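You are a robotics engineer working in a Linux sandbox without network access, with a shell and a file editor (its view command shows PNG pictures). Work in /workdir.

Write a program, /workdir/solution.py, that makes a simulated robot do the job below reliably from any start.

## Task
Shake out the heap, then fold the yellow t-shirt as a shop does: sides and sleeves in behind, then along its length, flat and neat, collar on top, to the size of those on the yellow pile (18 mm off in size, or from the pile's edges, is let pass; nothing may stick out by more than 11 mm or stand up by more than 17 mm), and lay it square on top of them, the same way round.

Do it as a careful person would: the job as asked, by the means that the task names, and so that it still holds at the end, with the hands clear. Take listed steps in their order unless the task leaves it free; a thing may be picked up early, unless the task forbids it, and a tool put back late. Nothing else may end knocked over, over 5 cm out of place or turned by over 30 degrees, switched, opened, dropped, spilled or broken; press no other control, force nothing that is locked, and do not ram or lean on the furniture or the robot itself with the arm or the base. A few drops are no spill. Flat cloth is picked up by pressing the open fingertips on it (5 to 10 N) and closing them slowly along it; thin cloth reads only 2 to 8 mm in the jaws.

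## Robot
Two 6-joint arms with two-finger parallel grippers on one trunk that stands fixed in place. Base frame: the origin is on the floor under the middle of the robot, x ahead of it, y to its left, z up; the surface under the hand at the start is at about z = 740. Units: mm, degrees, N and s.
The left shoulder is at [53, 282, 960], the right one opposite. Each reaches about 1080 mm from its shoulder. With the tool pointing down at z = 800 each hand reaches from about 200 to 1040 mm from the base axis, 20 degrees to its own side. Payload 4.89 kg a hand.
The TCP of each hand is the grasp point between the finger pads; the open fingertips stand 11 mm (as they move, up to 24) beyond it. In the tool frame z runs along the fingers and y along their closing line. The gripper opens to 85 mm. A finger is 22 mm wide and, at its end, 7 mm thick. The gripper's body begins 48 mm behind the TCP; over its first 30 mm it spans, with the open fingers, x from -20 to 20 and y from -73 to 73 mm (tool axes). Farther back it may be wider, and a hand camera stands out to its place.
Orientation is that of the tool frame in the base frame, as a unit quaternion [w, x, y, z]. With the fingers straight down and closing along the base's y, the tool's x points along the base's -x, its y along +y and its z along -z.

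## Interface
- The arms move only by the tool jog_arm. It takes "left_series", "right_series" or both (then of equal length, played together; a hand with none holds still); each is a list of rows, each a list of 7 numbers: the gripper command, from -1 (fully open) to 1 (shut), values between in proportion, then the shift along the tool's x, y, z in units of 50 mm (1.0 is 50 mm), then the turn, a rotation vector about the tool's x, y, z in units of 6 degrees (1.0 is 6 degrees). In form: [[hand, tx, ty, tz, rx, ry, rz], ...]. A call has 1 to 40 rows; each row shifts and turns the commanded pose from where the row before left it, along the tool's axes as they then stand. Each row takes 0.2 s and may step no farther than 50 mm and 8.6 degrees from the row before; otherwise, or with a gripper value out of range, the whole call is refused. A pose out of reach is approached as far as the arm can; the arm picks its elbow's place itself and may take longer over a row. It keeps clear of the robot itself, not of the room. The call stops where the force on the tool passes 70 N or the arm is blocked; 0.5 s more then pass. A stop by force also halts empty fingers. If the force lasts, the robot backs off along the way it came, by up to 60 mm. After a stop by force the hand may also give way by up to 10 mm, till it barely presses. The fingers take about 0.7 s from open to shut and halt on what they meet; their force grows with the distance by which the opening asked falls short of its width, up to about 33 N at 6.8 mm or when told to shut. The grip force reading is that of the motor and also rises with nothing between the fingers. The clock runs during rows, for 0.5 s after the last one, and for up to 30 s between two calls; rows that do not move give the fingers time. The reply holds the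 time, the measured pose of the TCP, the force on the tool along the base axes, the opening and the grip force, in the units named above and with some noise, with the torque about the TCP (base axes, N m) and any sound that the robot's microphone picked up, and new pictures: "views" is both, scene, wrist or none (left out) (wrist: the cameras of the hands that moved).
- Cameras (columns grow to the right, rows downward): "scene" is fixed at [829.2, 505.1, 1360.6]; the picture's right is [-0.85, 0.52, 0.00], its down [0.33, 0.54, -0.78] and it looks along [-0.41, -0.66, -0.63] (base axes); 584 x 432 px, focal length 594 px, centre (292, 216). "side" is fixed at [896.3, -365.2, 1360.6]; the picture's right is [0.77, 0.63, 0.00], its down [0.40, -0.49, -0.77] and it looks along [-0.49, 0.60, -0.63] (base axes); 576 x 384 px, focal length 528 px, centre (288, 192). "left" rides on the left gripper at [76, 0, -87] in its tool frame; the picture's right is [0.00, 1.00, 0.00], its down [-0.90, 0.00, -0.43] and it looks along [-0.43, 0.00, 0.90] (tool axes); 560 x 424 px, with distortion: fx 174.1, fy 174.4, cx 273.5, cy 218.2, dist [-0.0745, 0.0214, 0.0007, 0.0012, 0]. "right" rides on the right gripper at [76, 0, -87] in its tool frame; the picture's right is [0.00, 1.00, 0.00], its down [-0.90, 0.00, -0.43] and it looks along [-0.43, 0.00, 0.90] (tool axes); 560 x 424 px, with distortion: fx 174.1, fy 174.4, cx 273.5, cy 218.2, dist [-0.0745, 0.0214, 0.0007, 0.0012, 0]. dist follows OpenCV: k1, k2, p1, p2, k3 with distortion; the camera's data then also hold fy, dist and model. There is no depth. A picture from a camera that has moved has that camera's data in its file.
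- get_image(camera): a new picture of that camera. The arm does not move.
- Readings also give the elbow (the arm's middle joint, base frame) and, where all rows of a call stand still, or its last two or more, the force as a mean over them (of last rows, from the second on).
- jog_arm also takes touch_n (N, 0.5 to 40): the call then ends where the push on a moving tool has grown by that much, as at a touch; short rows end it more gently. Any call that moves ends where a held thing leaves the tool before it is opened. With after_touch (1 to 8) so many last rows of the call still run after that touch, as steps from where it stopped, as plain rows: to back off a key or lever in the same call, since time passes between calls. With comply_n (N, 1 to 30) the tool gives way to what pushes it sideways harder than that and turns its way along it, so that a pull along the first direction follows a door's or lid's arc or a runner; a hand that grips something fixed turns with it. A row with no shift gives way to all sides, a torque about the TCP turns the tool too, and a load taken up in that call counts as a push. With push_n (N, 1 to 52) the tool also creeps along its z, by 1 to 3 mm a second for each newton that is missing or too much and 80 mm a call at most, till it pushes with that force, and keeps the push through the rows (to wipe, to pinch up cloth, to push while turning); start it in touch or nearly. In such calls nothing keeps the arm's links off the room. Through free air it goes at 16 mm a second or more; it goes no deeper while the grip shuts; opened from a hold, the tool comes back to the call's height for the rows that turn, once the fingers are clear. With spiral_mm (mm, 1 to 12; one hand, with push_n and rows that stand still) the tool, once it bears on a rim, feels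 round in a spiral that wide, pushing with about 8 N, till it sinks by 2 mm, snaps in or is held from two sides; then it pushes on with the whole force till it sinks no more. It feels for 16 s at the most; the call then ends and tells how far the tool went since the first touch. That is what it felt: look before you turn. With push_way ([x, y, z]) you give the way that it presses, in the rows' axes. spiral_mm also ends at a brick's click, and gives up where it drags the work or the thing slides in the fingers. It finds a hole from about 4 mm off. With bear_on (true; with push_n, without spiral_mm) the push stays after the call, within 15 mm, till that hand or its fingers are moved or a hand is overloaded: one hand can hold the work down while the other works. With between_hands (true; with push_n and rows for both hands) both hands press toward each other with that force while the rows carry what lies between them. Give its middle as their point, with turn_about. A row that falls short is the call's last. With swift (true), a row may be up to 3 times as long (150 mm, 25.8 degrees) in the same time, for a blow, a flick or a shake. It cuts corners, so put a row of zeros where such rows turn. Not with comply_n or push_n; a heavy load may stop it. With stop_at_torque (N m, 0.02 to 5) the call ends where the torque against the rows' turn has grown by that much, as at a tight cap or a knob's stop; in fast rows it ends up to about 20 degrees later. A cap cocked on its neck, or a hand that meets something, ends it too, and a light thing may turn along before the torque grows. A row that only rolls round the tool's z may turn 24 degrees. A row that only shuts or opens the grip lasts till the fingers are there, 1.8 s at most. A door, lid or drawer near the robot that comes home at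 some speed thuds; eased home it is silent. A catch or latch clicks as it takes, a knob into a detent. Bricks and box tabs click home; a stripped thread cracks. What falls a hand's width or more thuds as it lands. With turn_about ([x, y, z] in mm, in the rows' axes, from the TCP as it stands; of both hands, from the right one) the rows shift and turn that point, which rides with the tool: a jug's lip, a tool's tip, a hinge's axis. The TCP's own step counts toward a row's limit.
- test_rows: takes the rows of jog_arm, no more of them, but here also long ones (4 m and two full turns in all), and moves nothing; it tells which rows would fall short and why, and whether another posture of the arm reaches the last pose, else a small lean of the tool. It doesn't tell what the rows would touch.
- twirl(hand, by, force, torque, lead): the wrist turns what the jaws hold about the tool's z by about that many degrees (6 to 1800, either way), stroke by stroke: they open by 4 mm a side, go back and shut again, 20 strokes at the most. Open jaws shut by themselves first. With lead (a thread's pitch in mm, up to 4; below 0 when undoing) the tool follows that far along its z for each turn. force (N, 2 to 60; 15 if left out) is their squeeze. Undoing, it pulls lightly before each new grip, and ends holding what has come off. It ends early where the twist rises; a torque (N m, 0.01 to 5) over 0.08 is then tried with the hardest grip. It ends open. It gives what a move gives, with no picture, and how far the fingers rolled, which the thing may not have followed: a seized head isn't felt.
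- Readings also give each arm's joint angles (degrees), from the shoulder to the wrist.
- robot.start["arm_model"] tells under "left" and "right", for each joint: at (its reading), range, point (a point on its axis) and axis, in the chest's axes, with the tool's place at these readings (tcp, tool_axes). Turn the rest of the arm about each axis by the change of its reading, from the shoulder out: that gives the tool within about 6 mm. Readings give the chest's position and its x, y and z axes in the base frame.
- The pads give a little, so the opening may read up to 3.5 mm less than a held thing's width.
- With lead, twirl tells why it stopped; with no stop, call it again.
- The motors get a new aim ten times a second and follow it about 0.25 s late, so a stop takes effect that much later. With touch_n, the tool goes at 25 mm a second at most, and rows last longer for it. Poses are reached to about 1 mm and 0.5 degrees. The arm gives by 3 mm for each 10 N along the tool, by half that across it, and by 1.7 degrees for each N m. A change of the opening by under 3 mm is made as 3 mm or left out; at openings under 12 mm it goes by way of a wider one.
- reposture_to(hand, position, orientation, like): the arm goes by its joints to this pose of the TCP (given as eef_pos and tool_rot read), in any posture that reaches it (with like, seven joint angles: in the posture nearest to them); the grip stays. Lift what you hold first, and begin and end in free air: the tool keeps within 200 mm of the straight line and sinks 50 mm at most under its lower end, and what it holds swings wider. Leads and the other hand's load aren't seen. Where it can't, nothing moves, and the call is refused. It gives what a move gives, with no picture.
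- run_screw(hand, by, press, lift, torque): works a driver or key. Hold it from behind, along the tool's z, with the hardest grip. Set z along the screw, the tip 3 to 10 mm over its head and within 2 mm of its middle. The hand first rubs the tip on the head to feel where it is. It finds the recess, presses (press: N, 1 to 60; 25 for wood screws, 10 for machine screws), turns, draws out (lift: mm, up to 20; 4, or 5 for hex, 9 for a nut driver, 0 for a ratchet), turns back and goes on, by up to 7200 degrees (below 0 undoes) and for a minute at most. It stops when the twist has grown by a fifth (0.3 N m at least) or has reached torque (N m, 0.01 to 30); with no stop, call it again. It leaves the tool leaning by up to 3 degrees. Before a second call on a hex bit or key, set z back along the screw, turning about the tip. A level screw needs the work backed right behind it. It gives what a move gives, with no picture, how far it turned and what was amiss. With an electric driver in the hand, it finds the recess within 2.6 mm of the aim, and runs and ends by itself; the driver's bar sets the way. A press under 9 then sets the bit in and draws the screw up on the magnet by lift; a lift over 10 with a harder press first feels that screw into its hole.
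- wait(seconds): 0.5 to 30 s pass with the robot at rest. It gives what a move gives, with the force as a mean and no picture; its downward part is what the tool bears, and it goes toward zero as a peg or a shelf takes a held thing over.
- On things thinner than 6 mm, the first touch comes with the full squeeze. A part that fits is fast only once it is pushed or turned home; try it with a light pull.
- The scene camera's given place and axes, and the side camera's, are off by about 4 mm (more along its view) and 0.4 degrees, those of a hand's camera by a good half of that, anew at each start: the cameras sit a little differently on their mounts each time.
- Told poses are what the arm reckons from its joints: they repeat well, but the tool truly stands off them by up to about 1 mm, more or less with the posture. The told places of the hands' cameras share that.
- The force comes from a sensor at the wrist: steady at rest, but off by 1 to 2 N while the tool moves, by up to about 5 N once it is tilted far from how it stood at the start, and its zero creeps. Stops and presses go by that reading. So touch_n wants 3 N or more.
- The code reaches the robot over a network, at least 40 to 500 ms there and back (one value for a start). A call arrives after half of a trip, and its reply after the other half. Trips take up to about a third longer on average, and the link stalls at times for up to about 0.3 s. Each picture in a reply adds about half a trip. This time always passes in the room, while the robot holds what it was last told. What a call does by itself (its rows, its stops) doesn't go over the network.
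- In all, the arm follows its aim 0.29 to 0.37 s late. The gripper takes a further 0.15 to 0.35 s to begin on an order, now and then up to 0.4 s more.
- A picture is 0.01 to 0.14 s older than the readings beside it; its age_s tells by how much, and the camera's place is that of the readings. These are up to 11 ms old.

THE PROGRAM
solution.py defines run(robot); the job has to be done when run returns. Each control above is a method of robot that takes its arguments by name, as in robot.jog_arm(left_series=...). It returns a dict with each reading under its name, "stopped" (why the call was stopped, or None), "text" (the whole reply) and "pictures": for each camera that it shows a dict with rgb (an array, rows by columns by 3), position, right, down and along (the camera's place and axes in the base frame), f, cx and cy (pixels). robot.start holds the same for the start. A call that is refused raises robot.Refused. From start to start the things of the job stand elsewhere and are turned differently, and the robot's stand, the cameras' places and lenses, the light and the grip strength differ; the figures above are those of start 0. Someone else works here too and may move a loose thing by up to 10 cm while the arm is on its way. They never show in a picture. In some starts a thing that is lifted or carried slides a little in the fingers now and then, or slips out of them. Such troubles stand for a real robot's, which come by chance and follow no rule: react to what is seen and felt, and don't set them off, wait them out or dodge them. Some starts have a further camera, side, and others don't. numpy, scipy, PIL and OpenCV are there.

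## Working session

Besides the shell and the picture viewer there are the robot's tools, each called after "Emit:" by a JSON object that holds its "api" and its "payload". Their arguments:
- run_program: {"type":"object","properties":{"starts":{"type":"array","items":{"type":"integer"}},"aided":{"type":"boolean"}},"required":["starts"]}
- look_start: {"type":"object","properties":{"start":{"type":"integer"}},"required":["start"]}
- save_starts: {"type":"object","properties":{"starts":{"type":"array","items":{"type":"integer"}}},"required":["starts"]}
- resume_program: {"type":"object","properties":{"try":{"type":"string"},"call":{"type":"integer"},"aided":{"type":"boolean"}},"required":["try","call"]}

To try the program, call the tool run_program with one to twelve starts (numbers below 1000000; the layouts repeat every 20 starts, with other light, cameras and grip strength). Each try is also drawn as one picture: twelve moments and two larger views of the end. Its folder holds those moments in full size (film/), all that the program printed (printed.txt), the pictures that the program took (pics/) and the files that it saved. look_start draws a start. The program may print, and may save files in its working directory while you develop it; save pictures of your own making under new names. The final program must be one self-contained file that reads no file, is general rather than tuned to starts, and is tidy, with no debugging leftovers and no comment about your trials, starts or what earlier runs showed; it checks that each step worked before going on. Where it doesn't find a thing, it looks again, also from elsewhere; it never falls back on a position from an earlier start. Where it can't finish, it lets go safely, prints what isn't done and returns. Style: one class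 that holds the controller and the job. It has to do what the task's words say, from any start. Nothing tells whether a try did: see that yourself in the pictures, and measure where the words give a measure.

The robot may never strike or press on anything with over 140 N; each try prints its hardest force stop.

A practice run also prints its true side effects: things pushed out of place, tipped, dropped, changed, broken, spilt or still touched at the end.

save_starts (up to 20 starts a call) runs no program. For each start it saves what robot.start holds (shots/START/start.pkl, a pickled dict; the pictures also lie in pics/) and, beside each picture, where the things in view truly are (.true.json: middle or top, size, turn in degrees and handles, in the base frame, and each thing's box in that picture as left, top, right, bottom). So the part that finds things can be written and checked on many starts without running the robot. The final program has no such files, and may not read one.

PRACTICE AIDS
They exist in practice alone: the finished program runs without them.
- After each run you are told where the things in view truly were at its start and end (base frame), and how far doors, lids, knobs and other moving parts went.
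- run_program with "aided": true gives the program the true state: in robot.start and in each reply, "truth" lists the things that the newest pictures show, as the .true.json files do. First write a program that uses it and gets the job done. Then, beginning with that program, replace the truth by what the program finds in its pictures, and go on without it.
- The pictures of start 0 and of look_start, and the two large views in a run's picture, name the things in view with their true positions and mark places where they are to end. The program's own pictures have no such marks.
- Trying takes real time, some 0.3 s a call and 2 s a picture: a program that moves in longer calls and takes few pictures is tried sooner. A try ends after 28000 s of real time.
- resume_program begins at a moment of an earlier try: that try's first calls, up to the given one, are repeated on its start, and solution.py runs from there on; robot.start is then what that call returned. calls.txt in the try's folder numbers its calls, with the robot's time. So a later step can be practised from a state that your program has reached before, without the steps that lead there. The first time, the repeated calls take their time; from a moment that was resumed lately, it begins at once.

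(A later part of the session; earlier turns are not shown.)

```bash
cd /workdir; mkdir -p tools tmp; cat > tools/mont.py <<'E'
import sys, cv2, numpy as np
def mont(files, out, cols=4, w=None, labels=None):
    ims=[cv2.imread(f) if isinstance(f,str) else f for f in files]
    if w is None: w=ims[0].shape[1]
    h=int(max(i.shape[0]*w/i.shape[1] for i in ims))
    rows=(len(ims)+cols-1)//cols
    M=np.zeros((rows*h,cols*w,3),np.uint8)
    for k,i in enumerate(ims):
        hh=int(i.shape[0]*w/i.shape[1])
        r=cv2.resize(i,(w,hh),interpolation=cv2.INTER_AREA if w<i.shape[1] else cv2.INTER_CUBIC)
        lab=labels[k] if labels else (files[k][-28:] if isinstance(files[k],str) else str(k))
        cv2.putText(r,lab,(3,14),0,0.45,(0,0,0),3);cv2.putText(r,lab,(3,14),0,0.45,(255,255,255),1)
        M[k//cols*h:k//cols*h+hh,k%cols*w:k%cols*w+w]=r
    cv2.imwrite(out,M)
if __name__=='__main__':
    mont(sys.argv[4:],sys.argv[1],int(sys.argv[2]),int(sys.argv[3]))
E
python3 tools/mont.py tmp/m.png 5 380 $(for s in $(seq 0 19); do echo shots/$s/pics/000_scene.png; done); python3 tools/mont.py tmp/m2.png 5 380 $(for s in $(seq 0 19); do echo shots/$s/pics/000_right.png; done); python3 tools/mont.py tmp/m3.png 5 380 $(for s in $(seq 0 19); do echo shots/$s/pics/000_side.png; done)
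python3 -c "
import json
for s in range(20):
    for c in ['scene','side','left']:
        j=json.load(open(f'shots/{s}/pics/000_{c}.json')); print(s,c,j['position'],j['along'],j['f'],j['cx'],j['cy'],j.get('dist'))
"
```

```text
0 scene [829.2, 505.1, 1360.6] [-0.4065, -0.6624, -0.6292] 593.5 292.0 216.0 None
0 side [896.3, -365.2, 1360.6] [-0.4895, 0.5981, -0.6345] 527.5 288.0 192.0 None
0 left [464.0, 260.5, 1069.2] [0.4292, 0.0003, -0.9033] 174.1 273.5 218.2 [-0.0745, 0.0214, 0.0007, 0.0012, 0]
1 scene [793.4, -449.7, 1394.2] [-0.3422, 0.6547, -0.674] 593.5 292.0 216.0 None
1 side [318.7, 558.9, 1298.4] [0.4129, -0.7468, -0.5213] 527.5 288.0 192.0 None
1 left [572.8, 244.3, 1095.5] [0.4298, 0.0027, -0.9029] 174.1 273.5 218.2 [-0.0745, 0.0214, 0.0007, 0.0012, 0]
2 scene [300.9, 372.9, 1509.7] [0.4855, -0.4404, -0.7552] 593.5 292.0 216.0 None
2 side [844.5, -547.9, 1349.4] [-0.1876, 0.8286, -0.5275] 527.5 288.0 192.0 None
2 left [581.5, 386.6, 1111.4] [0.4306, 0.0011, -0.9026] 174.1 273.5 218.2 [-0.0745, 0.0214, 0.0007, 0.0012, 0]
3 scene [900.8, 554.0, 1434.7] [-0.3579, -0.7031, -0.6145] 593.5 292.0 216.0 None
3 side [958.8, -571.3, 1434.7] [-0.3906, 0.7068, -0.5898] 527.5 288.0 192.0 None
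3 left [471.0, 273.8, 1102.9] [0.4292, -0.0006, -0.9032] 174.1 273.5 218.2 [-0.0745, 0.0214, 0.0007, 0.0012, 0]
4 scene [1006.9, 454.9, 1390.6] [-0.5393, -0.6016, -0.5893] 593.5 292.0 216.0 None
4 side [1000.7, -541.3, 1390.7] [-0.5184, 0.6512, -0.5542] 527.5 288.0 192.0 None
4 left [539.6, 224.2, 1156.8] [0.431, -0.0001, -0.9024] 174.1 273.5 218.2 [-0.0745, 0.0214, 0.0007, 0.0012, 0]
5 scene [572.8, 153.7, 1691.5] [0.141, -0.0896, -0.986] 593.5 292.0 216.0 None
5 side [93.7, 594.8, 1124.3] [0.7602, -0.5941, -0.2629] 527.5 288.0 192.0 None
5 left [522.4, 411.5, 1122.3] [0.4285, -0.0, -0.9036] 174.1 273.5 218.2 [-0.0745, 0.0214, 0.0007, 0.0012, 0]
6 scene [986.3, -520.1, 1346.6] [-0.4493, 0.7064, -0.5469] 593.5 292.0 216.0 None
6 side [373.7, -400.8, 1476.2] [0.4692, 0.5376, -0.7006] 527.5 288.0 192.0 None
6 left [555.8, 279.3, 1090.7] [0.4301, -0.0003, -0.9028] 174.1 273.5 218.2 [-0.0745, 0.0214, 0.0007, 0.0012, 0]
7 scene [955.5, -764.7, 1540.5] [-0.3415, 0.7319, -0.5896] 593.5 292.0 216.0 None
7 side [161.6, -1068.5, 1768.7] [0.322, 0.7551, -0.571] 527.5 288.0 192.0 None
7 left [623.8, 254.5, 1111.6] [0.4293, 0.0004, -0.9031] 174.1 273.5 218.2 [-0.0745, 0.0214, 0.0007, 0.0012, 0]
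8 scene [917.1, -486.9, 1381.0] [-0.3763, 0.7136, -0.5909] 593.5 292.0 216.0 None
8 side [866.8, 575.9, 1432.1] [-0.2643, -0.6996, -0.6638] 527.5 288.0 192.0 None
8 left [591.6, 341.0, 1106.6] [0.43, 0.0006, -0.9028] 174.1 273.5 218.2 [-0.0745, 0.0214, 0.0007, 0.0012, 0]
9 scene [941.5, -545.4, 1272.2] [-0.4813, 0.7363, -0.4757] 593.5 292.0 216.0 None
9 side [249.7, -511.3, 1272.2] [0.5348, 0.6878, -0.4908] 527.5 288.0 192.0 None
9 left [512.6, 211.8, 1076.9] [0.4303, 0.0, -0.9027] 174.1 273.5 218.2 [-0.0745, 0.0214, 0.0007, 0.0012, 0]
10 scene [1027.7, -877.2, 1557.6] [-0.3192, 0.7965, -0.5135] 593.5 292.0 216.0 None
10 side [960.4, 574.0, 1362.6] [-0.424, -0.7146, -0.5564] 527.5 288.0 192.0 None
10 left [474.4, 236.2, 1166.6] [0.4297, -0.0007, -0.903] 174.1 273.5 218.2 [-0.0745, 0.0214, 0.0007, 0.0012, 0]
11 scene [242.9, -335.5, 1513.7] [0.5189, 0.4374, -0.7344] 593.5 292.0 216.0 None
11 side [213.9, 352.5, 1534.7] [0.4695, -0.4784, -0.7421] 527.5 288.0 192.0 None
11 left [549.6, 319.6, 1130.6] [0.4298, 0.0002, -0.9029] 174.1 273.5 218.2 [-0.0745, 0.0214, 0.0007, 0.0012, 0]
12 scene [305.8, 328.1, 1501.9] [0.4744, -0.4117, -0.7781] 593.5 292.0 216.0 None
12 side [849.2, -498.6, 1368.7] [-0.3516, 0.7435, -0.5688] 527.5 288.0 192.0 None
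12 left [549.6, 255.6, 1156.6] [0.4275, 0.0018, -0.904] 174.1 273.5 218.2 [-0.0745, 0.0214, 0.0007, 0.0012, 0]
13 scene [840.5, -440.4, 1357.8] [-0.2996, 0.7707, -0.5623] 593.5 292.0 216.0 None
13 side [913.6, 576.9, 1371.6] [-0.4217, -0.6689, -0.6122] 527.5 288.0 192.0 None
13 left [461.9, 275.0, 1129.6] [0.4315, -0.0004, -0.9021] 174.1 273.5 218.2 [-0.0745, 0.0214, 0.0007, 0.0012, 0]
14 scene [953.8, -468.3, 1421.4] [-0.4336, 0.6858, -0.5846] 593.5 292.0 216.0 None
14 side [847.8, 644.7, 1412.7] [-0.3215, -0.7224, -0.6122] 527.5 288.0 192.0 None
14 left [470.5, 347.8, 1114.4] [0.43, 0.0008, -0.9028] 174.1 273.5 218.2 [-0.0745, 0.0214, 0.0007, 0.0012, 0]
15 scene [871.1, 590.0, 1316.9] [-0.3877, -0.7664, -0.5122] 593.5 292.0 216.0 None
15 side [728.3, -496.8, 1378.8] [-0.2127, 0.7683, -0.6038] 527.5 288.0 192.0 None
15 left [563.8, 293.2, 1103.8] [0.431, 0.0001, -0.9024] 174.1 273.5 218.2 [-0.0745, 0.0214, 0.0007, 0.0012, 0]
16 scene [965.5, -856.4, 1576.2] [-0.2643, 0.789, -0.5546] 593.5 292.0 216.0 None
16 side [948.3, 552.4, 1373.3] [-0.4411, -0.7031, -0.5578] 527.5 288.0 192.0 None
16 left [428.9, 244.3, 1098.5] [0.4283, 0.0001, -0.9036] 174.1 273.5 218.2 [-0.0745, 0.0214, 0.0007, 0.0012, 0]
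17 scene [801.5, -583.4, 1273.6] [-0.3, 0.8471, -0.4386] 593.5 292.0 216.0 None
17 side [785.7, 489.7, 1384.3] [-0.3331, -0.656, -0.6772] 527.5 288.0 192.0 None
17 left [443.3, 213.5, 1125.6] [0.4311, 0.0002, -0.9024] 174.1 273.5 218.2 [-0.0745, 0.0214, 0.0007, 0.0012, 0]
18 scene [815.2, -467.0, 1478.1] [-0.1954, 0.7204, -0.6655] 593.5 292.0 216.0 None
18 side [554.1, 117.8, 1739.6] [0.1256, -0.1292, -0.9836] 527.5 288.0 192.0 None
18 left [551.2, 438.5, 1143.0] [0.429, 0.0011, -0.9033] 174.1 273.5 218.2 [-0.0745, 0.0214, 0.0007, 0.0012, 0]
19 scene [763.3, -514.1, 1546.5] [-0.107, 0.6051, -0.7889] 593.5 292.0 216.0 None
19 side [812.0, -1049.9, 2071.6] [-0.0616, 0.6776, -0.7329] 527.5 288.0 192.0 None
19 left [563.4, 294.3, 1167.0] [0.4315, -0.0006, -0.9021] 174.1 273.5 218.2 [-0.0745, 0.0214, 0.0007, 0.0012, 0]
```

View /workdir/tmp/m.png

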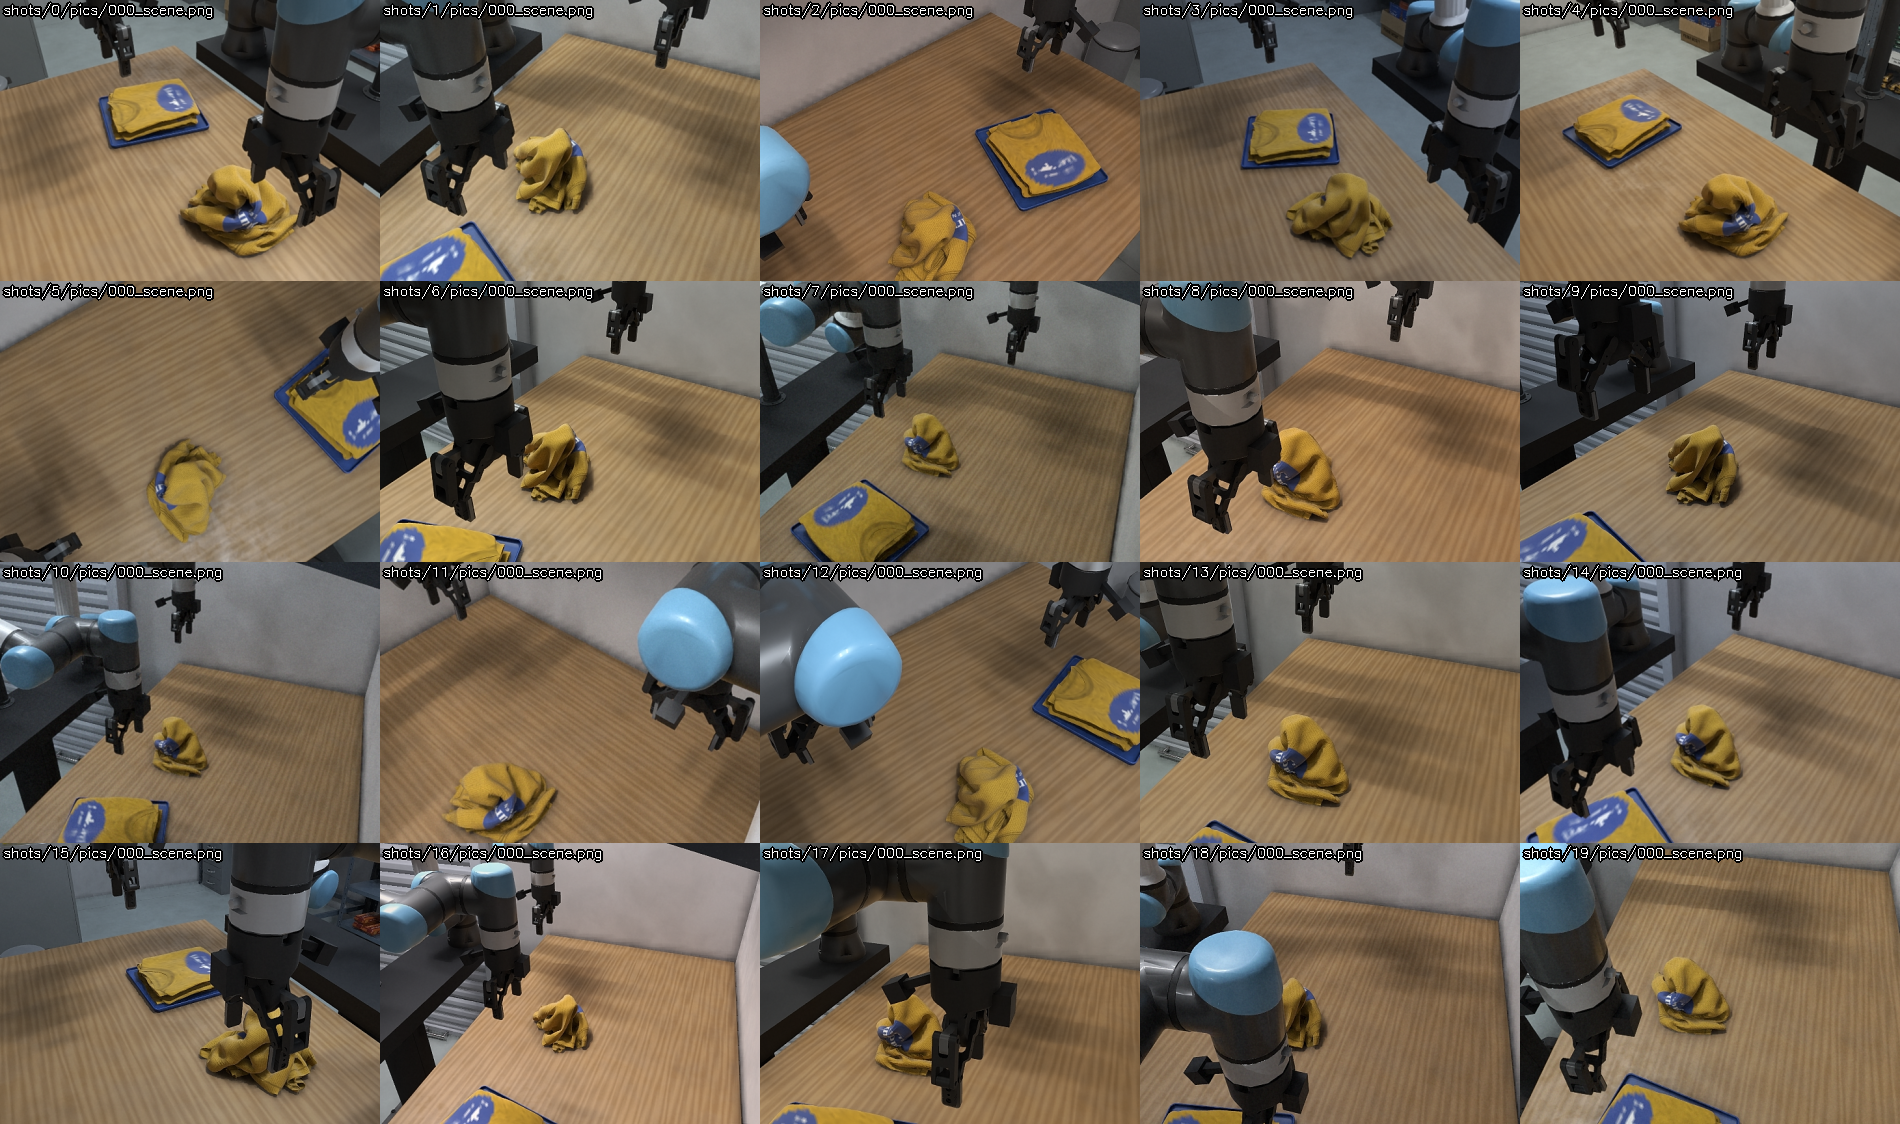

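View /workdir/tmp/m2.png

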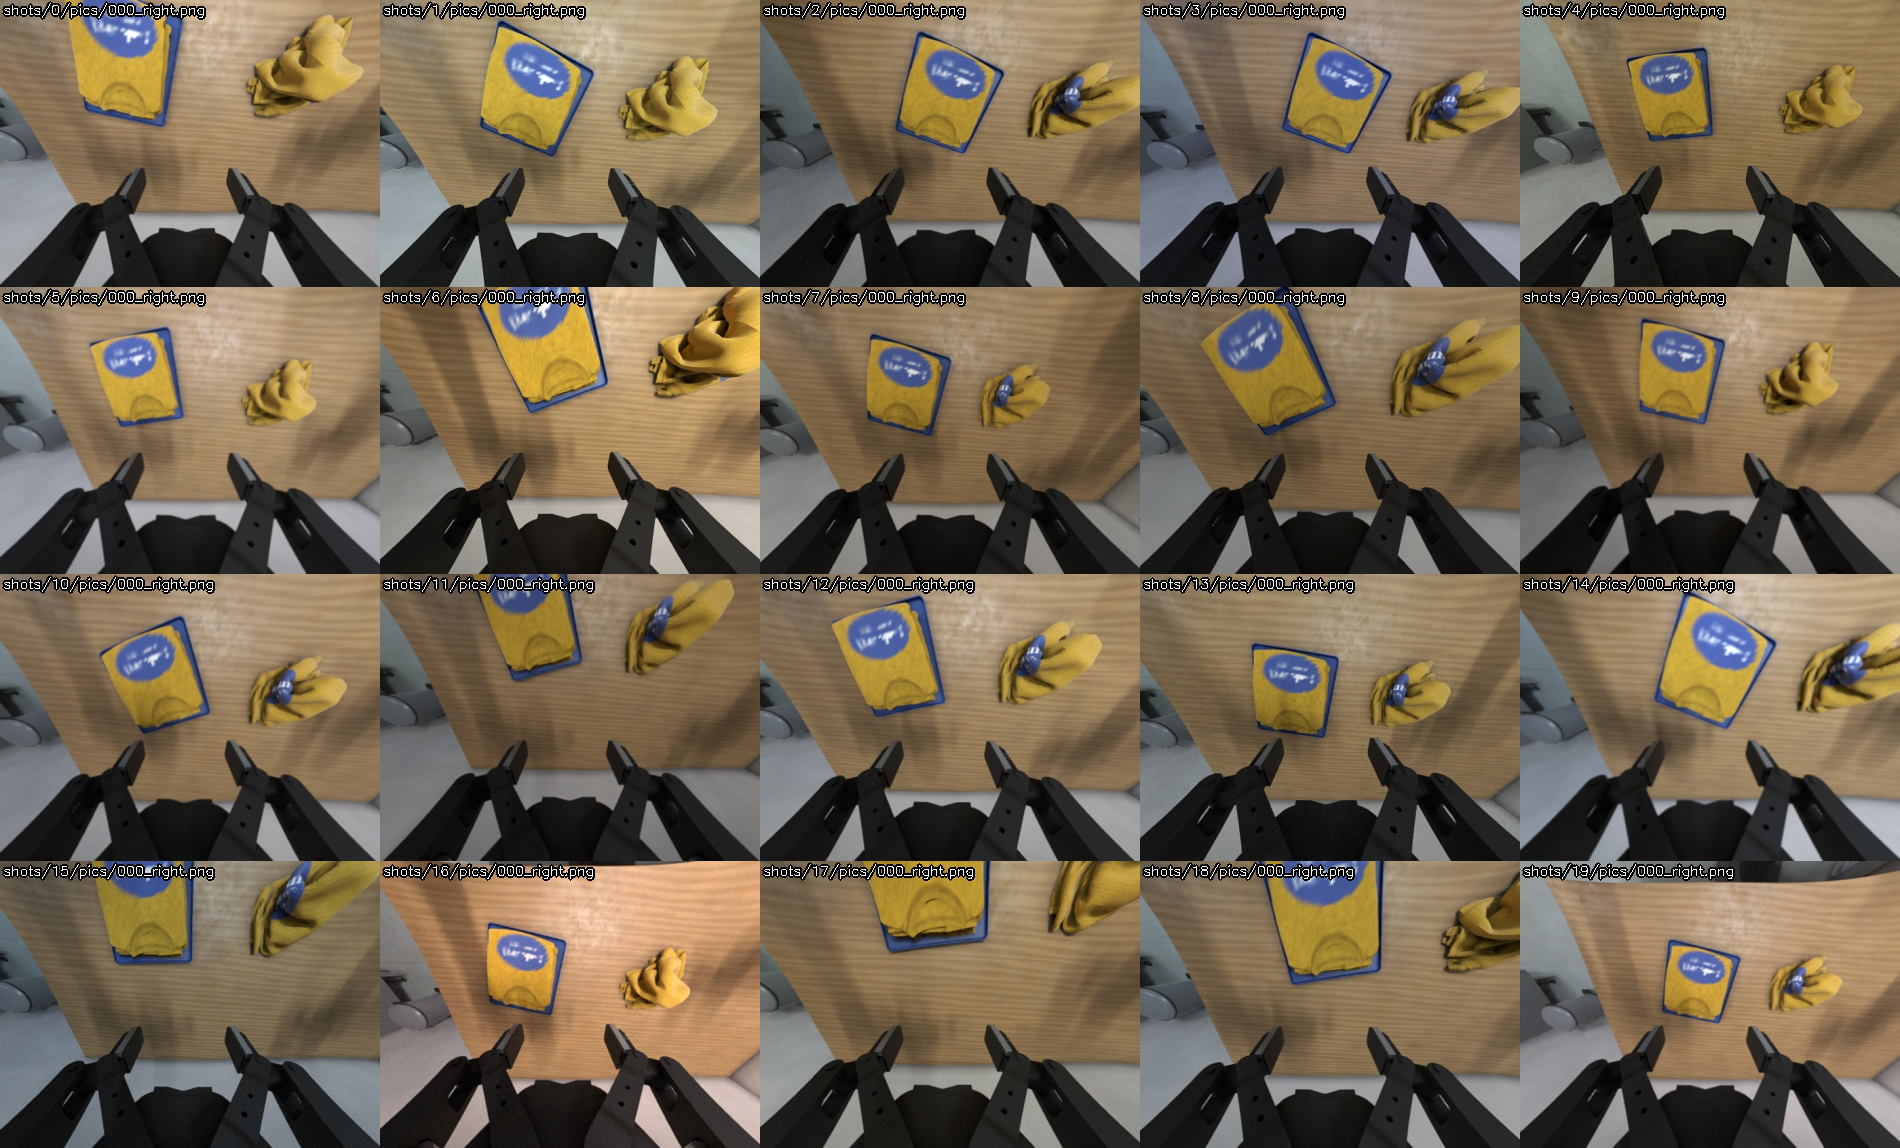

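```bash
cd /workdir; cat > tools/geo.py <<'E'
import numpy as np, cv2, json, pickle
def load(png):
    j=json.load(open(png[:-4]+'.json'))
    for k in ('position','right','down','along','dist'):
        if k in j: j[k]=np.array(j[k],float)
    j['rgb']=cv2.imread(png)[:,:,::-1].copy()
    return j
def project(c,P):
    d=np.asarray(P,float)-c['position']
    z=d@c['along']; zz=np.where(z>1,z,1)
    x=d@c['right']/zz; y=d@c['down']/zz
    ok=z>1
    if c.get('dist') is not None:
        k1,k2,p1,p2,k3=c['dist']; r2=x*x+y*y
        ok&=r2<9
        g=1+k1*r2+k2*r2*r2+k3*r2**3
        x,y=x*g+2*p1*x*y+p2*(r2+2*x*x), y*g+p1*(r2+2*y*y)+2*p2*x*y
    u=c['f']*x+c['cx']; v=c.get('fy',c['f'])*y+c['cy']
    return np.where(ok,u,-1e3),np.where(ok,v,-1e3)
def ortho(c,z=740,x0=100,x1=1200,y0=-800,y1=1000,res=2.0):
    # rows: x descending (far at top), cols: y descending (left at left)
    xs=x1-res*(np.arange(int((x1-x0)/res))+.5); ys=y1-res*(np.arange(int((y1-y0)/res))+.5)
    X,Y=np.meshgrid(xs,ys,indexing='ij')
    u,v=project(c,np.stack([X,Y,np.full_like(X,z)],-1))
    return cv2.remap(c['rgb'],u.astype('f4'),v.astype('f4'),cv2.INTER_CUBIC)
def grid(im,x0=100,x1=1200,y0=-800,y1=1000,res=2.0,step=100):
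    im=np.ascontiguousarray(im)
    for x in range(int(np.ceil(x0/step))*step,int(x1)+1,step):
        r=int((x1-x)/res); cv2.line(im,(0,r),(8,r),(255,255,255)); cv2.putText(im,str(x),(10,r+4),0,0.35,(255,255,255))
        for y in range(int(np.ceil(y0/step))*step,int(y1)+1,step):
            cv2.drawMarker(im,(int((y1-y)/res),r),(255,255,255),cv2.MARKER_CROSS,4)
    for y in range(int(np.ceil(y0/step))*step,int(y1)+1,step):
        cv2.putText(im,str(y),(int((y1-y)/res)-12,12),0,0.35,(255,255,255))
    return im
E
python3 -c "
import sys; sys.path.insert(0,'tools')
from geo import *; from mont import mont
ims=[];l=[]
for s in [0,4,16,19]:
    for c in ['left','right']:
        ims.append(grid(ortho(load(f'shots/{s}/pics/000_{c}.png')))[:,:,::-1].copy()); l.append(f'{s}{c}')
mont(ims,'tmp/m.png',2,900,l)
"
```

```text
(no output)
```

View /workdir/tmp/m.png

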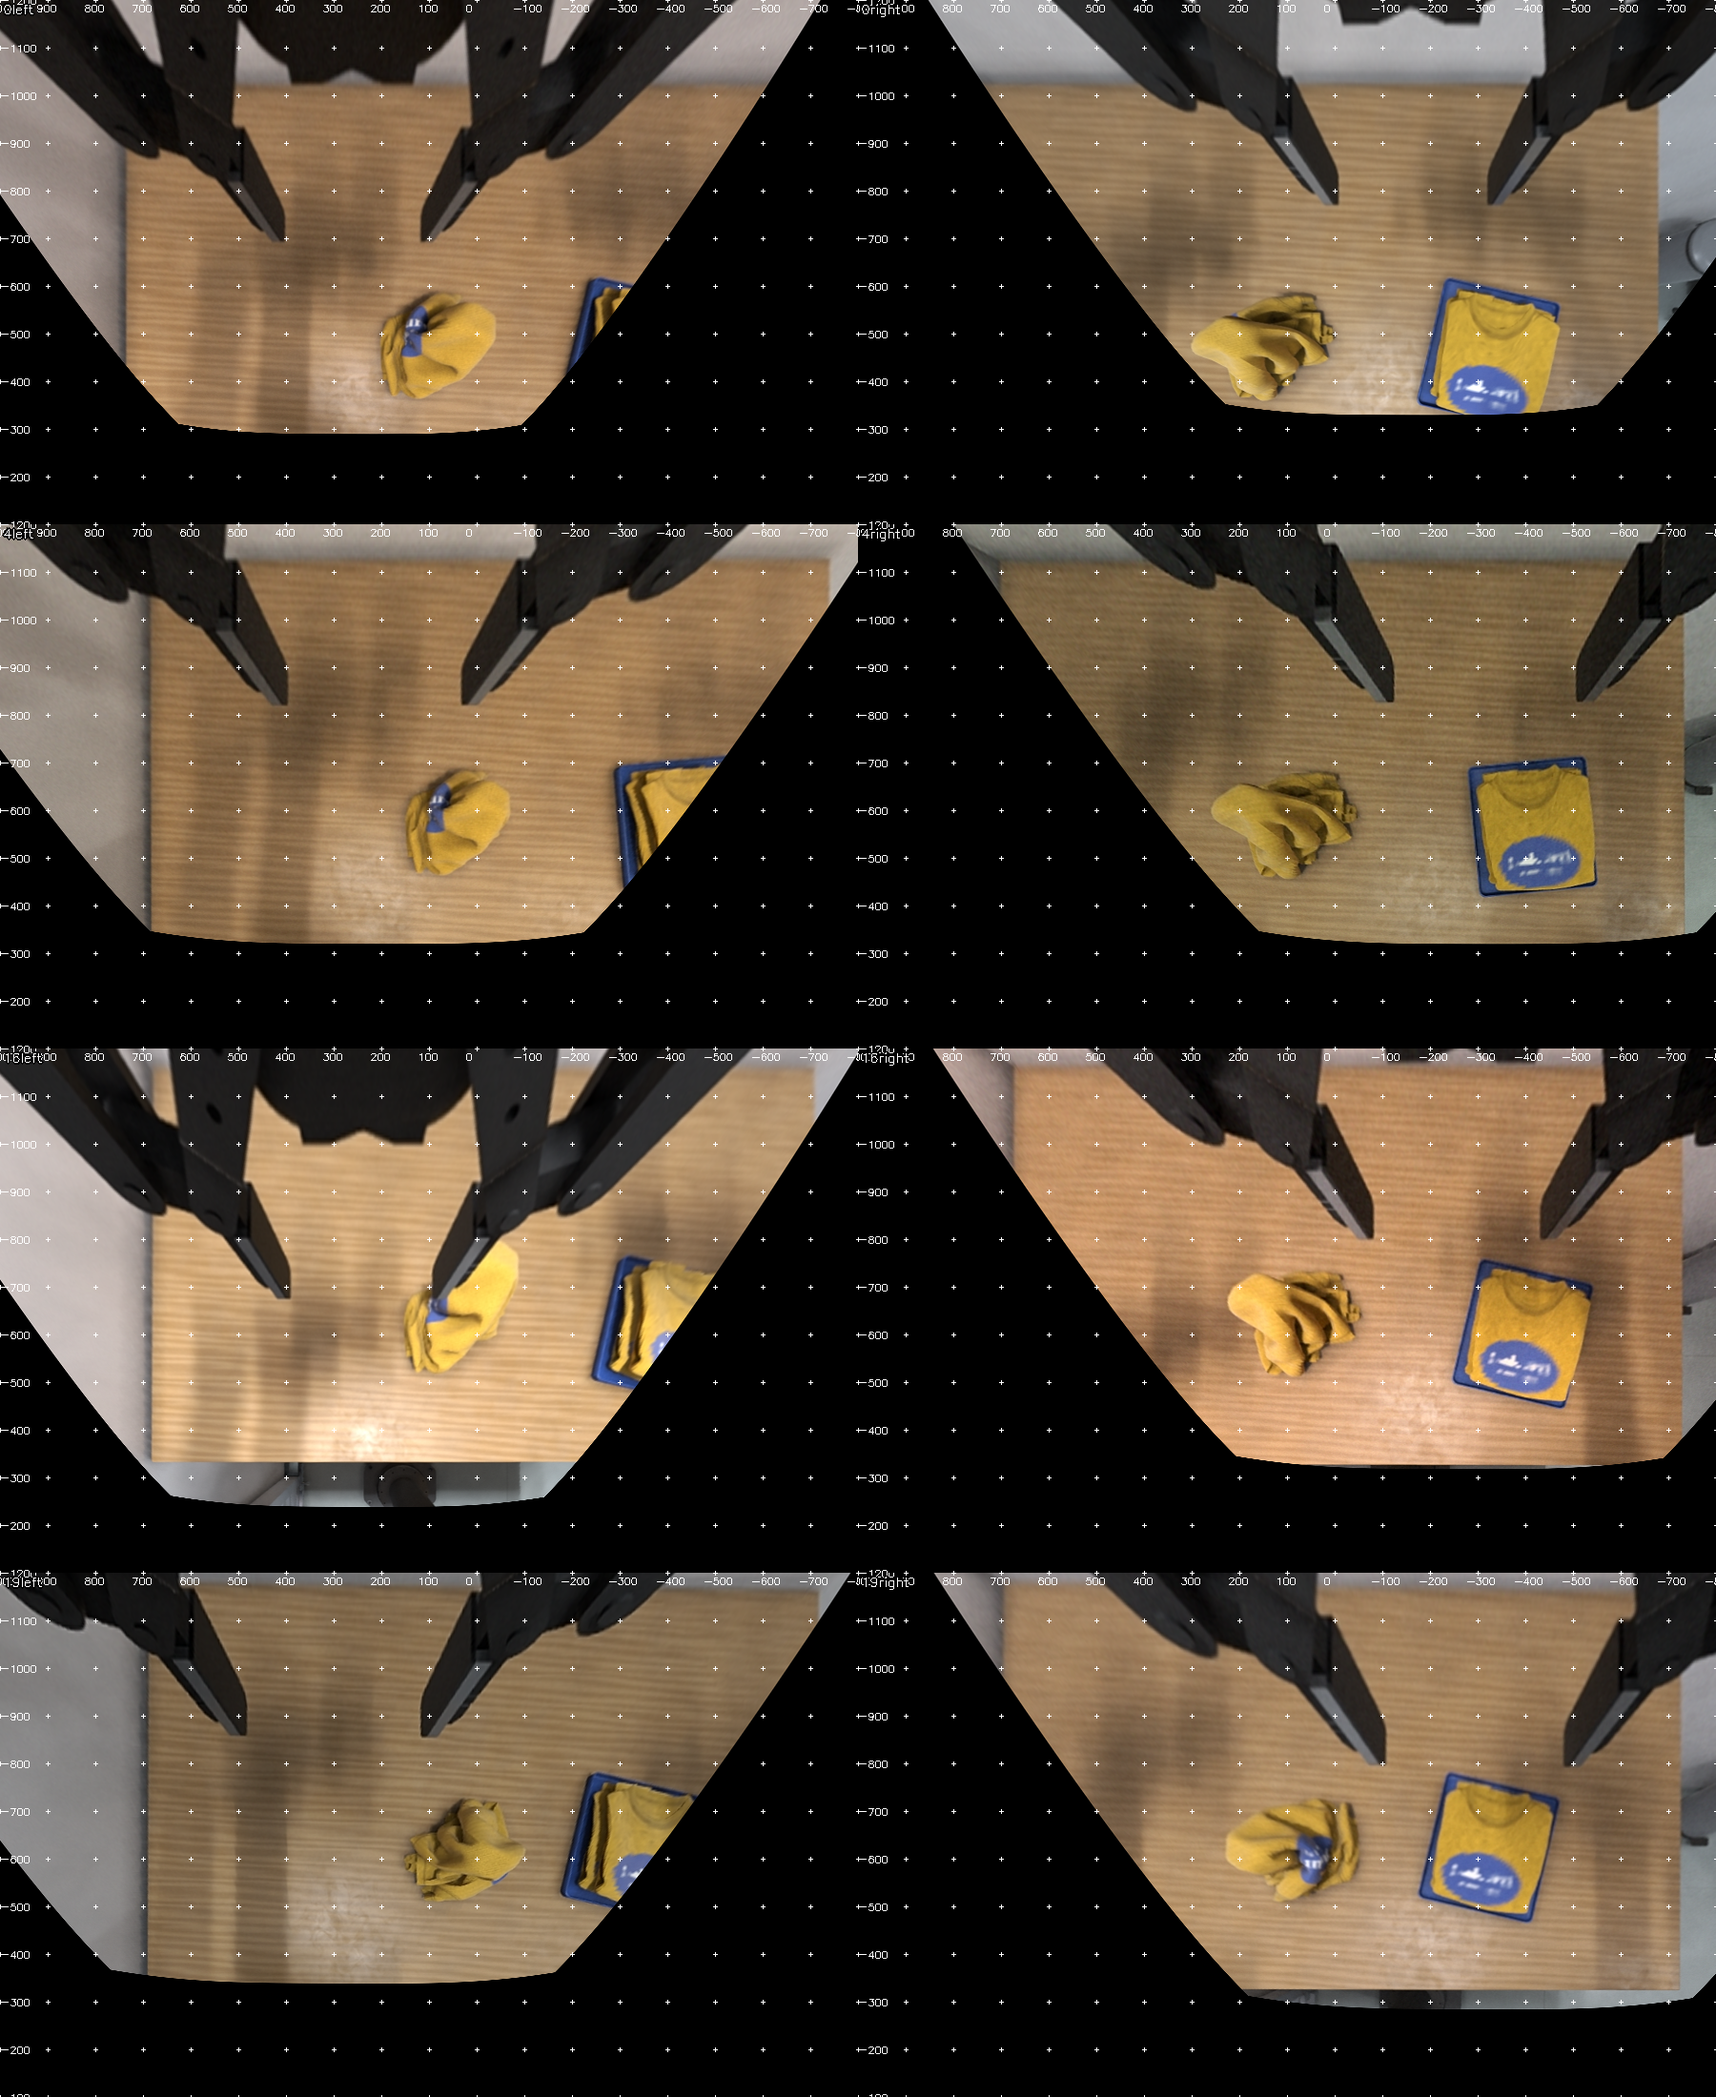

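Emit:
{"api": "look_start", "payload": {"start": 19}}

```text
t: 0.0
left_eef_pos: [638.8, 294.5, 1080.0]
left_tool_rot: [0.001, 0.0, 1.0, 0.0]
left_wrist_force: [0.0, 0.0, 0.0]
left_ft_torque: [0.0, 0.0, 0.0]
left_width: 85.2
left_finger_force: 0.1
left_joint angles: [-0.9, 12.0, 0.0, 85.9, 98.0, 90.0, -0.9]
left_elbow: [147.9, 414.1, 1376.1]
right_eef_pos: [587.1, -293.1, 1079.4]
right_tool_rot: [-0.001, 0.0, 1.0, 0.001]
right_wrist_force: [0.0, 0.0, 0.0]
right_ft_torque: [0.0, 0.0, 0.0]
right_width: 85.2
right_finger_force: 0.0
right_joint angles: [-0.8, 5.2, 0.0, 93.9, 99.0, 89.9, -0.8]
right_elbow: [99.0, -414.0, 1382.8]
chest position: [-0.0, 0.1, 960.0]
chest axes: [[1.0, 0.0, 0.0], [0.0, 1.0, 0.0], [0.0, 0.0, 1.0]]
pictures: runs/002_start19/pics/000_scene.png, runs/002_start19/pics/000_right.png, runs/002_start19/pics/000_left.png, runs/002_start19/pics/000_side.png
```

```bash
cd /workdir; mkdir -p dev; cat > dev/base.py <<'E'
import time, pickle
import numpy as np
import cv2
from scipy.spatial.transform import Rotation as Rot

HANDS = ("left", "right")
TABLE = 740.0
DOWN = np.diag([-1.0, 1.0, -1.0])


def rot(axis, deg):
    return Rot.from_euler(axis, deg, degrees=True).as_matrix()


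def tool(yaw=0.0, pitch=0.0, roll=0.0):
    """Fingers down, rolled about themselves, pitched up to point along yaw."""
    return rot("z", yaw) @ rot("y", -pitch) @ rot("z", roll) @ DOWN


class Base:
    def __init__(self, robot):
        self.robot = robot
        self.last = robot.start
        self.grip = {h: (-1.0 if self.last[h + "_width"] > 60 else 1.0 if self.last[h + "_width"] < 12 else 1 - self.last[h + "_width"] / 42.5) for h in HANDS}
        self.t0 = time.time()

    def pos(self, h):
        return np.array(self.last[h + "_eef_pos"], float)

    def ori(self, h):
        w, x, y, z = self.last[h + "_tool_rot"]
        return Rot.from_quat([x, y, z, w]).as_matrix()

    def log(self, tag=""):
        r = self.last
        print(f"[{time.time()-self.t0:6.1f}s t={r['t']:.1f}] {tag}", r.get("stopped") or "",
              *[f"| {h[0]} {r[h+'_eef_pos']} F{r[h+'_wrist_force']} w{r[h+'_width']} g{r[h+'_finger_force']}" for h in HANDS], flush=True)

    def truth(self):
        for t in self.last.get("truth", []) or []:
            if t["name"] == "yellow t-shirt":
                return t

    def rows(self, h, poses):
        p, R = self.pos(h), self.ori(h)
        out = []
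        for q, S, g in poses:
            d = R.T @ (np.asarray(q) - p) / 50
            w = Rot.from_matrix(R.T @ S).as_rotvec(degrees=True) / 6
            out.append([float(g), *map(float, d), *map(float, w)])
            p, R = np.asarray(q, float), S
        return out

    def play(self, paths, **kw):
        series = {h: self.rows(h, p) for h, p in paths.items()}
        n = len(next(iter(series.values())))
        for i in range(0, n, 40):
            k = dict(kw)
            if i + 40 < n:
                k.pop("views", None)
            self.last = self.robot.jog_arm(**{h + "_series": s[i:i + 40] for h, s in series.items()}, **k)
            if self.last["stopped"]:
                break
        for h in paths:
            self.grip[h] = paths[h][-1][2]
        return self.last

    def go(self, step=45.0, turn=8.0, hold=0, **kw):
        """left/right: list of waypoints (pos, R or None, grip or None)."""
        ways = {h: kw.pop(h) for h in HANDS if h in kw}
        ways = {h: (w if isinstance(w, list) else [w]) for h, w in ways.items()}
        cur = {h: (self.pos(h), self.ori(h), self.grip[h]) for h in ways}
        paths = {h: [] for h in ways}
        for i in range(max(len(w) for w in ways.values())):
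            tgt, n = {}, 1
            for h, w in ways.items():
                wp = list(w[min(i, len(w) - 1)]) + [None] * 3
                p, R, g = cur[h]
                tgt[h] = (p if wp[0] is None else np.array(wp[0], float), R if wp[1] is None else wp[1], g if wp[2] is None else wp[2])
                ang = Rot.from_matrix(R.T @ tgt[h][1]).magnitude() * 180 / np.pi
                n = max(n, int(np.ceil(np.linalg.norm(tgt[h][0] - p) / step - 1e-6)), int(np.ceil(ang / turn - 1e-6)))
            for h in ways:
                (p, R, g), (q, S, e) = cur[h], tgt[h]
                w = Rot.from_matrix(R.T @ S).as_rotvec()
                for k in range(1, n + 1):
                    a = k / n
                    paths[h].append((p + (q - p) * a, R @ Rot.from_rotvec(w * a).as_matrix(), e))
                cur[h] = tgt[h]
        for h in ways:
            paths[h] += [paths[h][-1]] * hold
        return self.play(paths, **kw)

    def snap(self, *cams):
        out = {}
        for c in cams:
            r = self.robot.get_image(camera=c)
            out[c] = r["pictures"][c]
            if "left_eef_pos" in r:
                self.last = r
        return out
E
cat > dev/e1.py <<'E'

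def run(robot):
    b = Base(robot)
    print(b.truth())
    c = np.array(b.truth()["centre"])
    b.go(left=([c[0], c[1], 960], tool()), right=([560, -330, 1100], tool(60, 50)))
    b.log("over")
    b.go(left=([c[0], c[1], 815],), step=30, views="wrist"); b.log("down"); print(b.last["text"])
    b.go(left=(None, None, 1.0), hold=3); b.log("shut")
    b.go(left=([520, 150, 1350],), right=([520, -300, 1080], tool(90, 65)), hold=3, views="both"); b.log("up")
    print(b.last.keys()); print(b.last["text"]); print(b.last["truth"])
    r = robot.get_image(camera="right"); print(r.keys()); b.log("img")
    r = robot.wait(seconds=2); b.last = r; b.log("wait")
E
cat dev/base.py dev/e1.py > solution.py
```

```text
(no output)
```

Emit:
{"api": "run_program", "payload": {"starts": [0], "aided": true}}

```text
start 0: the program ran to its end; ended at 14 s after 6 calls; force stops 0; side effects: free tee is still touched; picture: runs/003_start0/film.png
truly, at the start (base frame, mm): yellow t-shirt middle [477.0, 110.0, 775.0], its own corners (two of the hem, then the upper outer ends) [[396.0, 115.0, 742.0], [472.0, 133.0, 741.0], [494.0, 12.0, 741.0], [416.0, 183.0, 744.0]], the middle of its top edge [568.0, 57.0, 741.0], 17% lying open; folded yellow t-shirt middle [453.0, -319.0, 775.0], turned -102.0 degrees; folded yellow t-shirt middle [462.0, -322.0, 754.0], turned -104.0 degrees; t-shirt tray middle [458.0, -317.0, 746.0], turned -103.0 degrees
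truly, at the end (base frame, mm): yellow t-shirt middle [515.0, 151.0, 1225.0], its own corners (two of the hem, then the upper outer ends) [[481.0, 108.0, 1126.0], [479.0, 173.0, 1211.0], [587.0, 129.0, 1137.0], [433.0, 169.0, 1057.0]], the middle of its top edge [617.0, 149.0, 1141.0], 12% lying open; folded yellow t-shirt middle [453.0, -319.0, 775.0], turned -102.0 degrees; folded yellow t-shirt middle [462.0, -322.0, 754.0], turned -104.0 degrees; t-shirt tray middle [458.0, -317.0, 746.0], turned -103.0 degrees
, 'left_wrist_force', 'left_mean force', 'left_ft_torque', 'left_width', 'left_finger_force', 'left_joint angles', 'left_elbow', 'right_eef_pos', 'right_tool_rot', 'right_wrist_force', 'right_mean force', 'right_ft_torque', 'right_width', 'right_finger_force', 'right_joint angles', 'right_elbow', "left joints allow a turn about the tool's z of", "right joints allow a turn about the tool's z of", 'chest position', 'chest axes', 'truth', 'pictures'])
t: 11.6
left_eef_pos: [520.9, 150.8, 1348.8]
left_tool_rot: [0.001, 0.0, 1.0, 0.001]
left_wrist_force: [-0.1, -0.1, -1.2]
left_mean force: [-0.45, 0.26, -0.37]
left_ft_torque: [0.06, -0.01, -0.02]
left_width: 10.1
left_finger_force: 31.3
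left_joint angles: [15.8, 12.1, 0.0, 44.6, 56.7, 90.1, 15.8]
left_elbow: [144.0, 389.0, 1376.0]
right_eef_pos: [519.4, -300.0, 1079.7]
right_tool_rot: [-0.379, 0.597, -0.597, -0.379]
right_wrist_force: [0.8, -0.7, 1.3]
right_mean force: [0.55, -0.43, 1.25]
right_ft_torque: [-0.21, 0.03, 0.09]
right_width: 85.0
right_finger_force: 0.0
right_joint angles: [-28.7, 1.5, 0.0, 107.9, 63.7, 37.5, -142.3]
right_elbow: [73.1, -419.0, 1385.0]
left joints allow a turn about the tool's z of: [190.0, -160.0]
right joints allow a turn about the tool's z of: [310.0, -30.0]
chest position: [-0.1, -0.1, 960.1]
chest axes: [[1.0, 0.0, 0.0], [0.0, 1.0, 0.0], [0.0, 0.0, 1.0]]
[{'name': 'yellow t-shirt', 'centre': [516.0, 152.0, 1225.0], 'corners': [[423.0, 168.0, 1053.0], [446.0, 79.0, 1196.0], [604.0, 117.0, 1242.0], [517.0, 240.0, 1091.0]], 'top_z': 1378.0, 'own_corners': [[481.0, 110.0, 1126.0], [480.0, 174.0, 1211.0], [588.0, 131.0, 1137.0], [436.0, 172.0, 1057.0]], 'lies_open': 0.13, 'neck': [617.0, 151.0, 1141.0]}, {'name': 'folded yellow t-shirt', 'centre': [453.0, -319.0, 775.0], 'size': [215.0, 244.0, 21.0], 'yaw': -102.0, 'tilt': 0, 'foot_top_z': [765.0, 785.0]}, {'name': 'folded yellow t-shirt', 'centre': [462.0, -322.0, 754.0], 'size': [215.0, 244.0, 21.0], 'yaw': -104.0, 'tilt': 0, 'foot_top_z': [742.0, 766.0]}, {'name': 't-shirt tray', 'centre': [458.0, -317.0, 746.0], 'size': [240.0, 265.0, 13.0], 'yaw': -103.0, 'tilt': 0, 'foot_top_z': [740.0, 753.0]}]
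dict_keys(['stopped', 'text', 'taken', 'truth', 'pictures'])
[  57.0s t=11.6] img  | l [520.9, 150.8, 1348.8] F[-0.1, -0.1, -1.2] w10.1 g31.3 | r [519.4, -300.0, 1079.7] F[0.8, -0.7, 1.3] w85.0 g0.0
[  71.0s t=14.3] wait  | l [520.9, 150.8, 1348.8] F[0.1, 0.0, -1.3] w10.1 g31.2 | r [519.4, -300.0, 1079.8] F[0.9, -0.5, 1.2] w85.0 g0.1
```

```bash
cd /workdir; ls -R runs/003_start0; cat runs/003_start0/calls.txt | cut -c1-200; grep '^\[ ' runs/003_start0/printed.txt
```

```text
runs/003_start0:
calls.txt
film
film.png
pics
printed.txt
solution.py

runs/003_start0/film:
00_0s.png
01_0s.png
02_8s.png
03_8s.png
04_8s.png
05_8s.png
06_12s.png
07_12s.png
08_12s.png
09_12s.png
10_14s.png
11_14s.png

runs/003_start0/pics:
000_left.json
000_left.png
000_right.json
000_right.png
000_scene.json
000_scene.png
000_side.json
000_side.png
002_left.json
002_left.png
005_left.json
005_left.png
005_right.json
005_right.png
005_scene.json
005_scene.png
006_right.json
006_right.png
1 2.7 s jog_arm
2 4.4 s jog_arm
3 7.9 s jog_arm
4 11.6 s jog_arm
5 11.7 s get_image
6 14.3 s wait
[   1.7s t=2.7] over  | l [476.4, 109.7, 959.5] F[0.9, 0.5, -0.1] w85.0 g0.1 | r [559.7, -330.5, 1100.1] F[-0.9, 0.5, 1.2] w85.0 g0.1
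[   7.0s t=4.4] down  | l [476.8, 109.9, 815.3] F[0.4, -0.3, 0.7] w85.0 g0.1 | r [559.8, -330.4, 1100.0] F[-1.1, 0.3, 1.5] w85.0 g0.0
[  26.8s t=7.9] shut  | l [476.8, 109.7, 815.4] F[0.4, -0.5, 1.0] w10.1 g32.3 | r [559.8, -330.4, 1100.0] F[-0.8, 0.3, 1.7] w85.0 g0.0
[  55.5s t=11.6] up  | l [520.9, 150.8, 1348.8] F[-0.1, -0.1, -1.2] w10.1 g31.3 | r [519.4, -300.0, 1079.7] F[0.8, -0.7, 1.3] w85.0 g0.0
[  57.0s t=11.6] img  | l [520.9, 150.8, 1348.8] F[-0.1, -0.1, -1.2] w10.1 g31.3 | r [519.4, -300.0, 1079.7] F[0.8, -0.7, 1.3] w85.0 g0.0
[  71.0s t=14.3] wait  | l [520.9, 150.8, 1348.8] F[0.1, 0.0, -1.3] w10.1 g31.2 | r [519.4, -300.0, 1079.8] F[0.9, -0.5, 1.2] w85.0 g0.1
```

View /workdir/runs/003_start0/film.png

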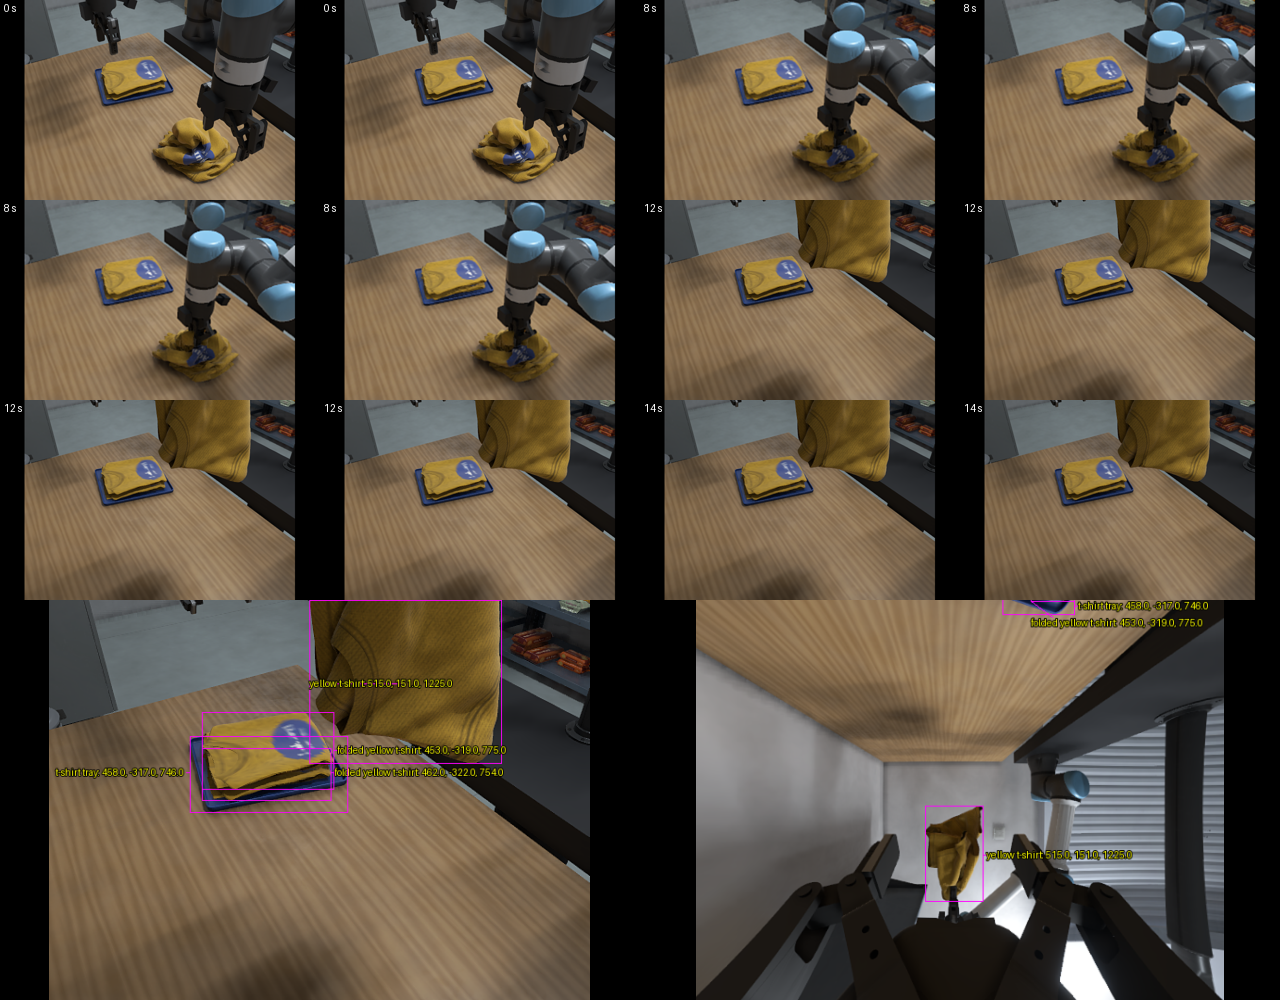

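```bash
cd /workdir; P=runs/003_start0/pics; python3 -c "
import cv2,sys
sys.path.insert(0,'tools')
from mont import mont
a=cv2.imread('$P/006_right.png')[190:340,200:350][::-1,::-1].copy()
b=cv2.imread('shots/5/pics/000_scene.png')[100:300,400:584].copy()
c=cv2.imread('shots/2/pics/000_scene.png')[150:340,320:550].copy()
mont(['$P/002_left.png','$P/005_left.png','$P/005_scene.png',a,b,c],'tmp/m.png',3,600)
"
```

```text
(no output)
```

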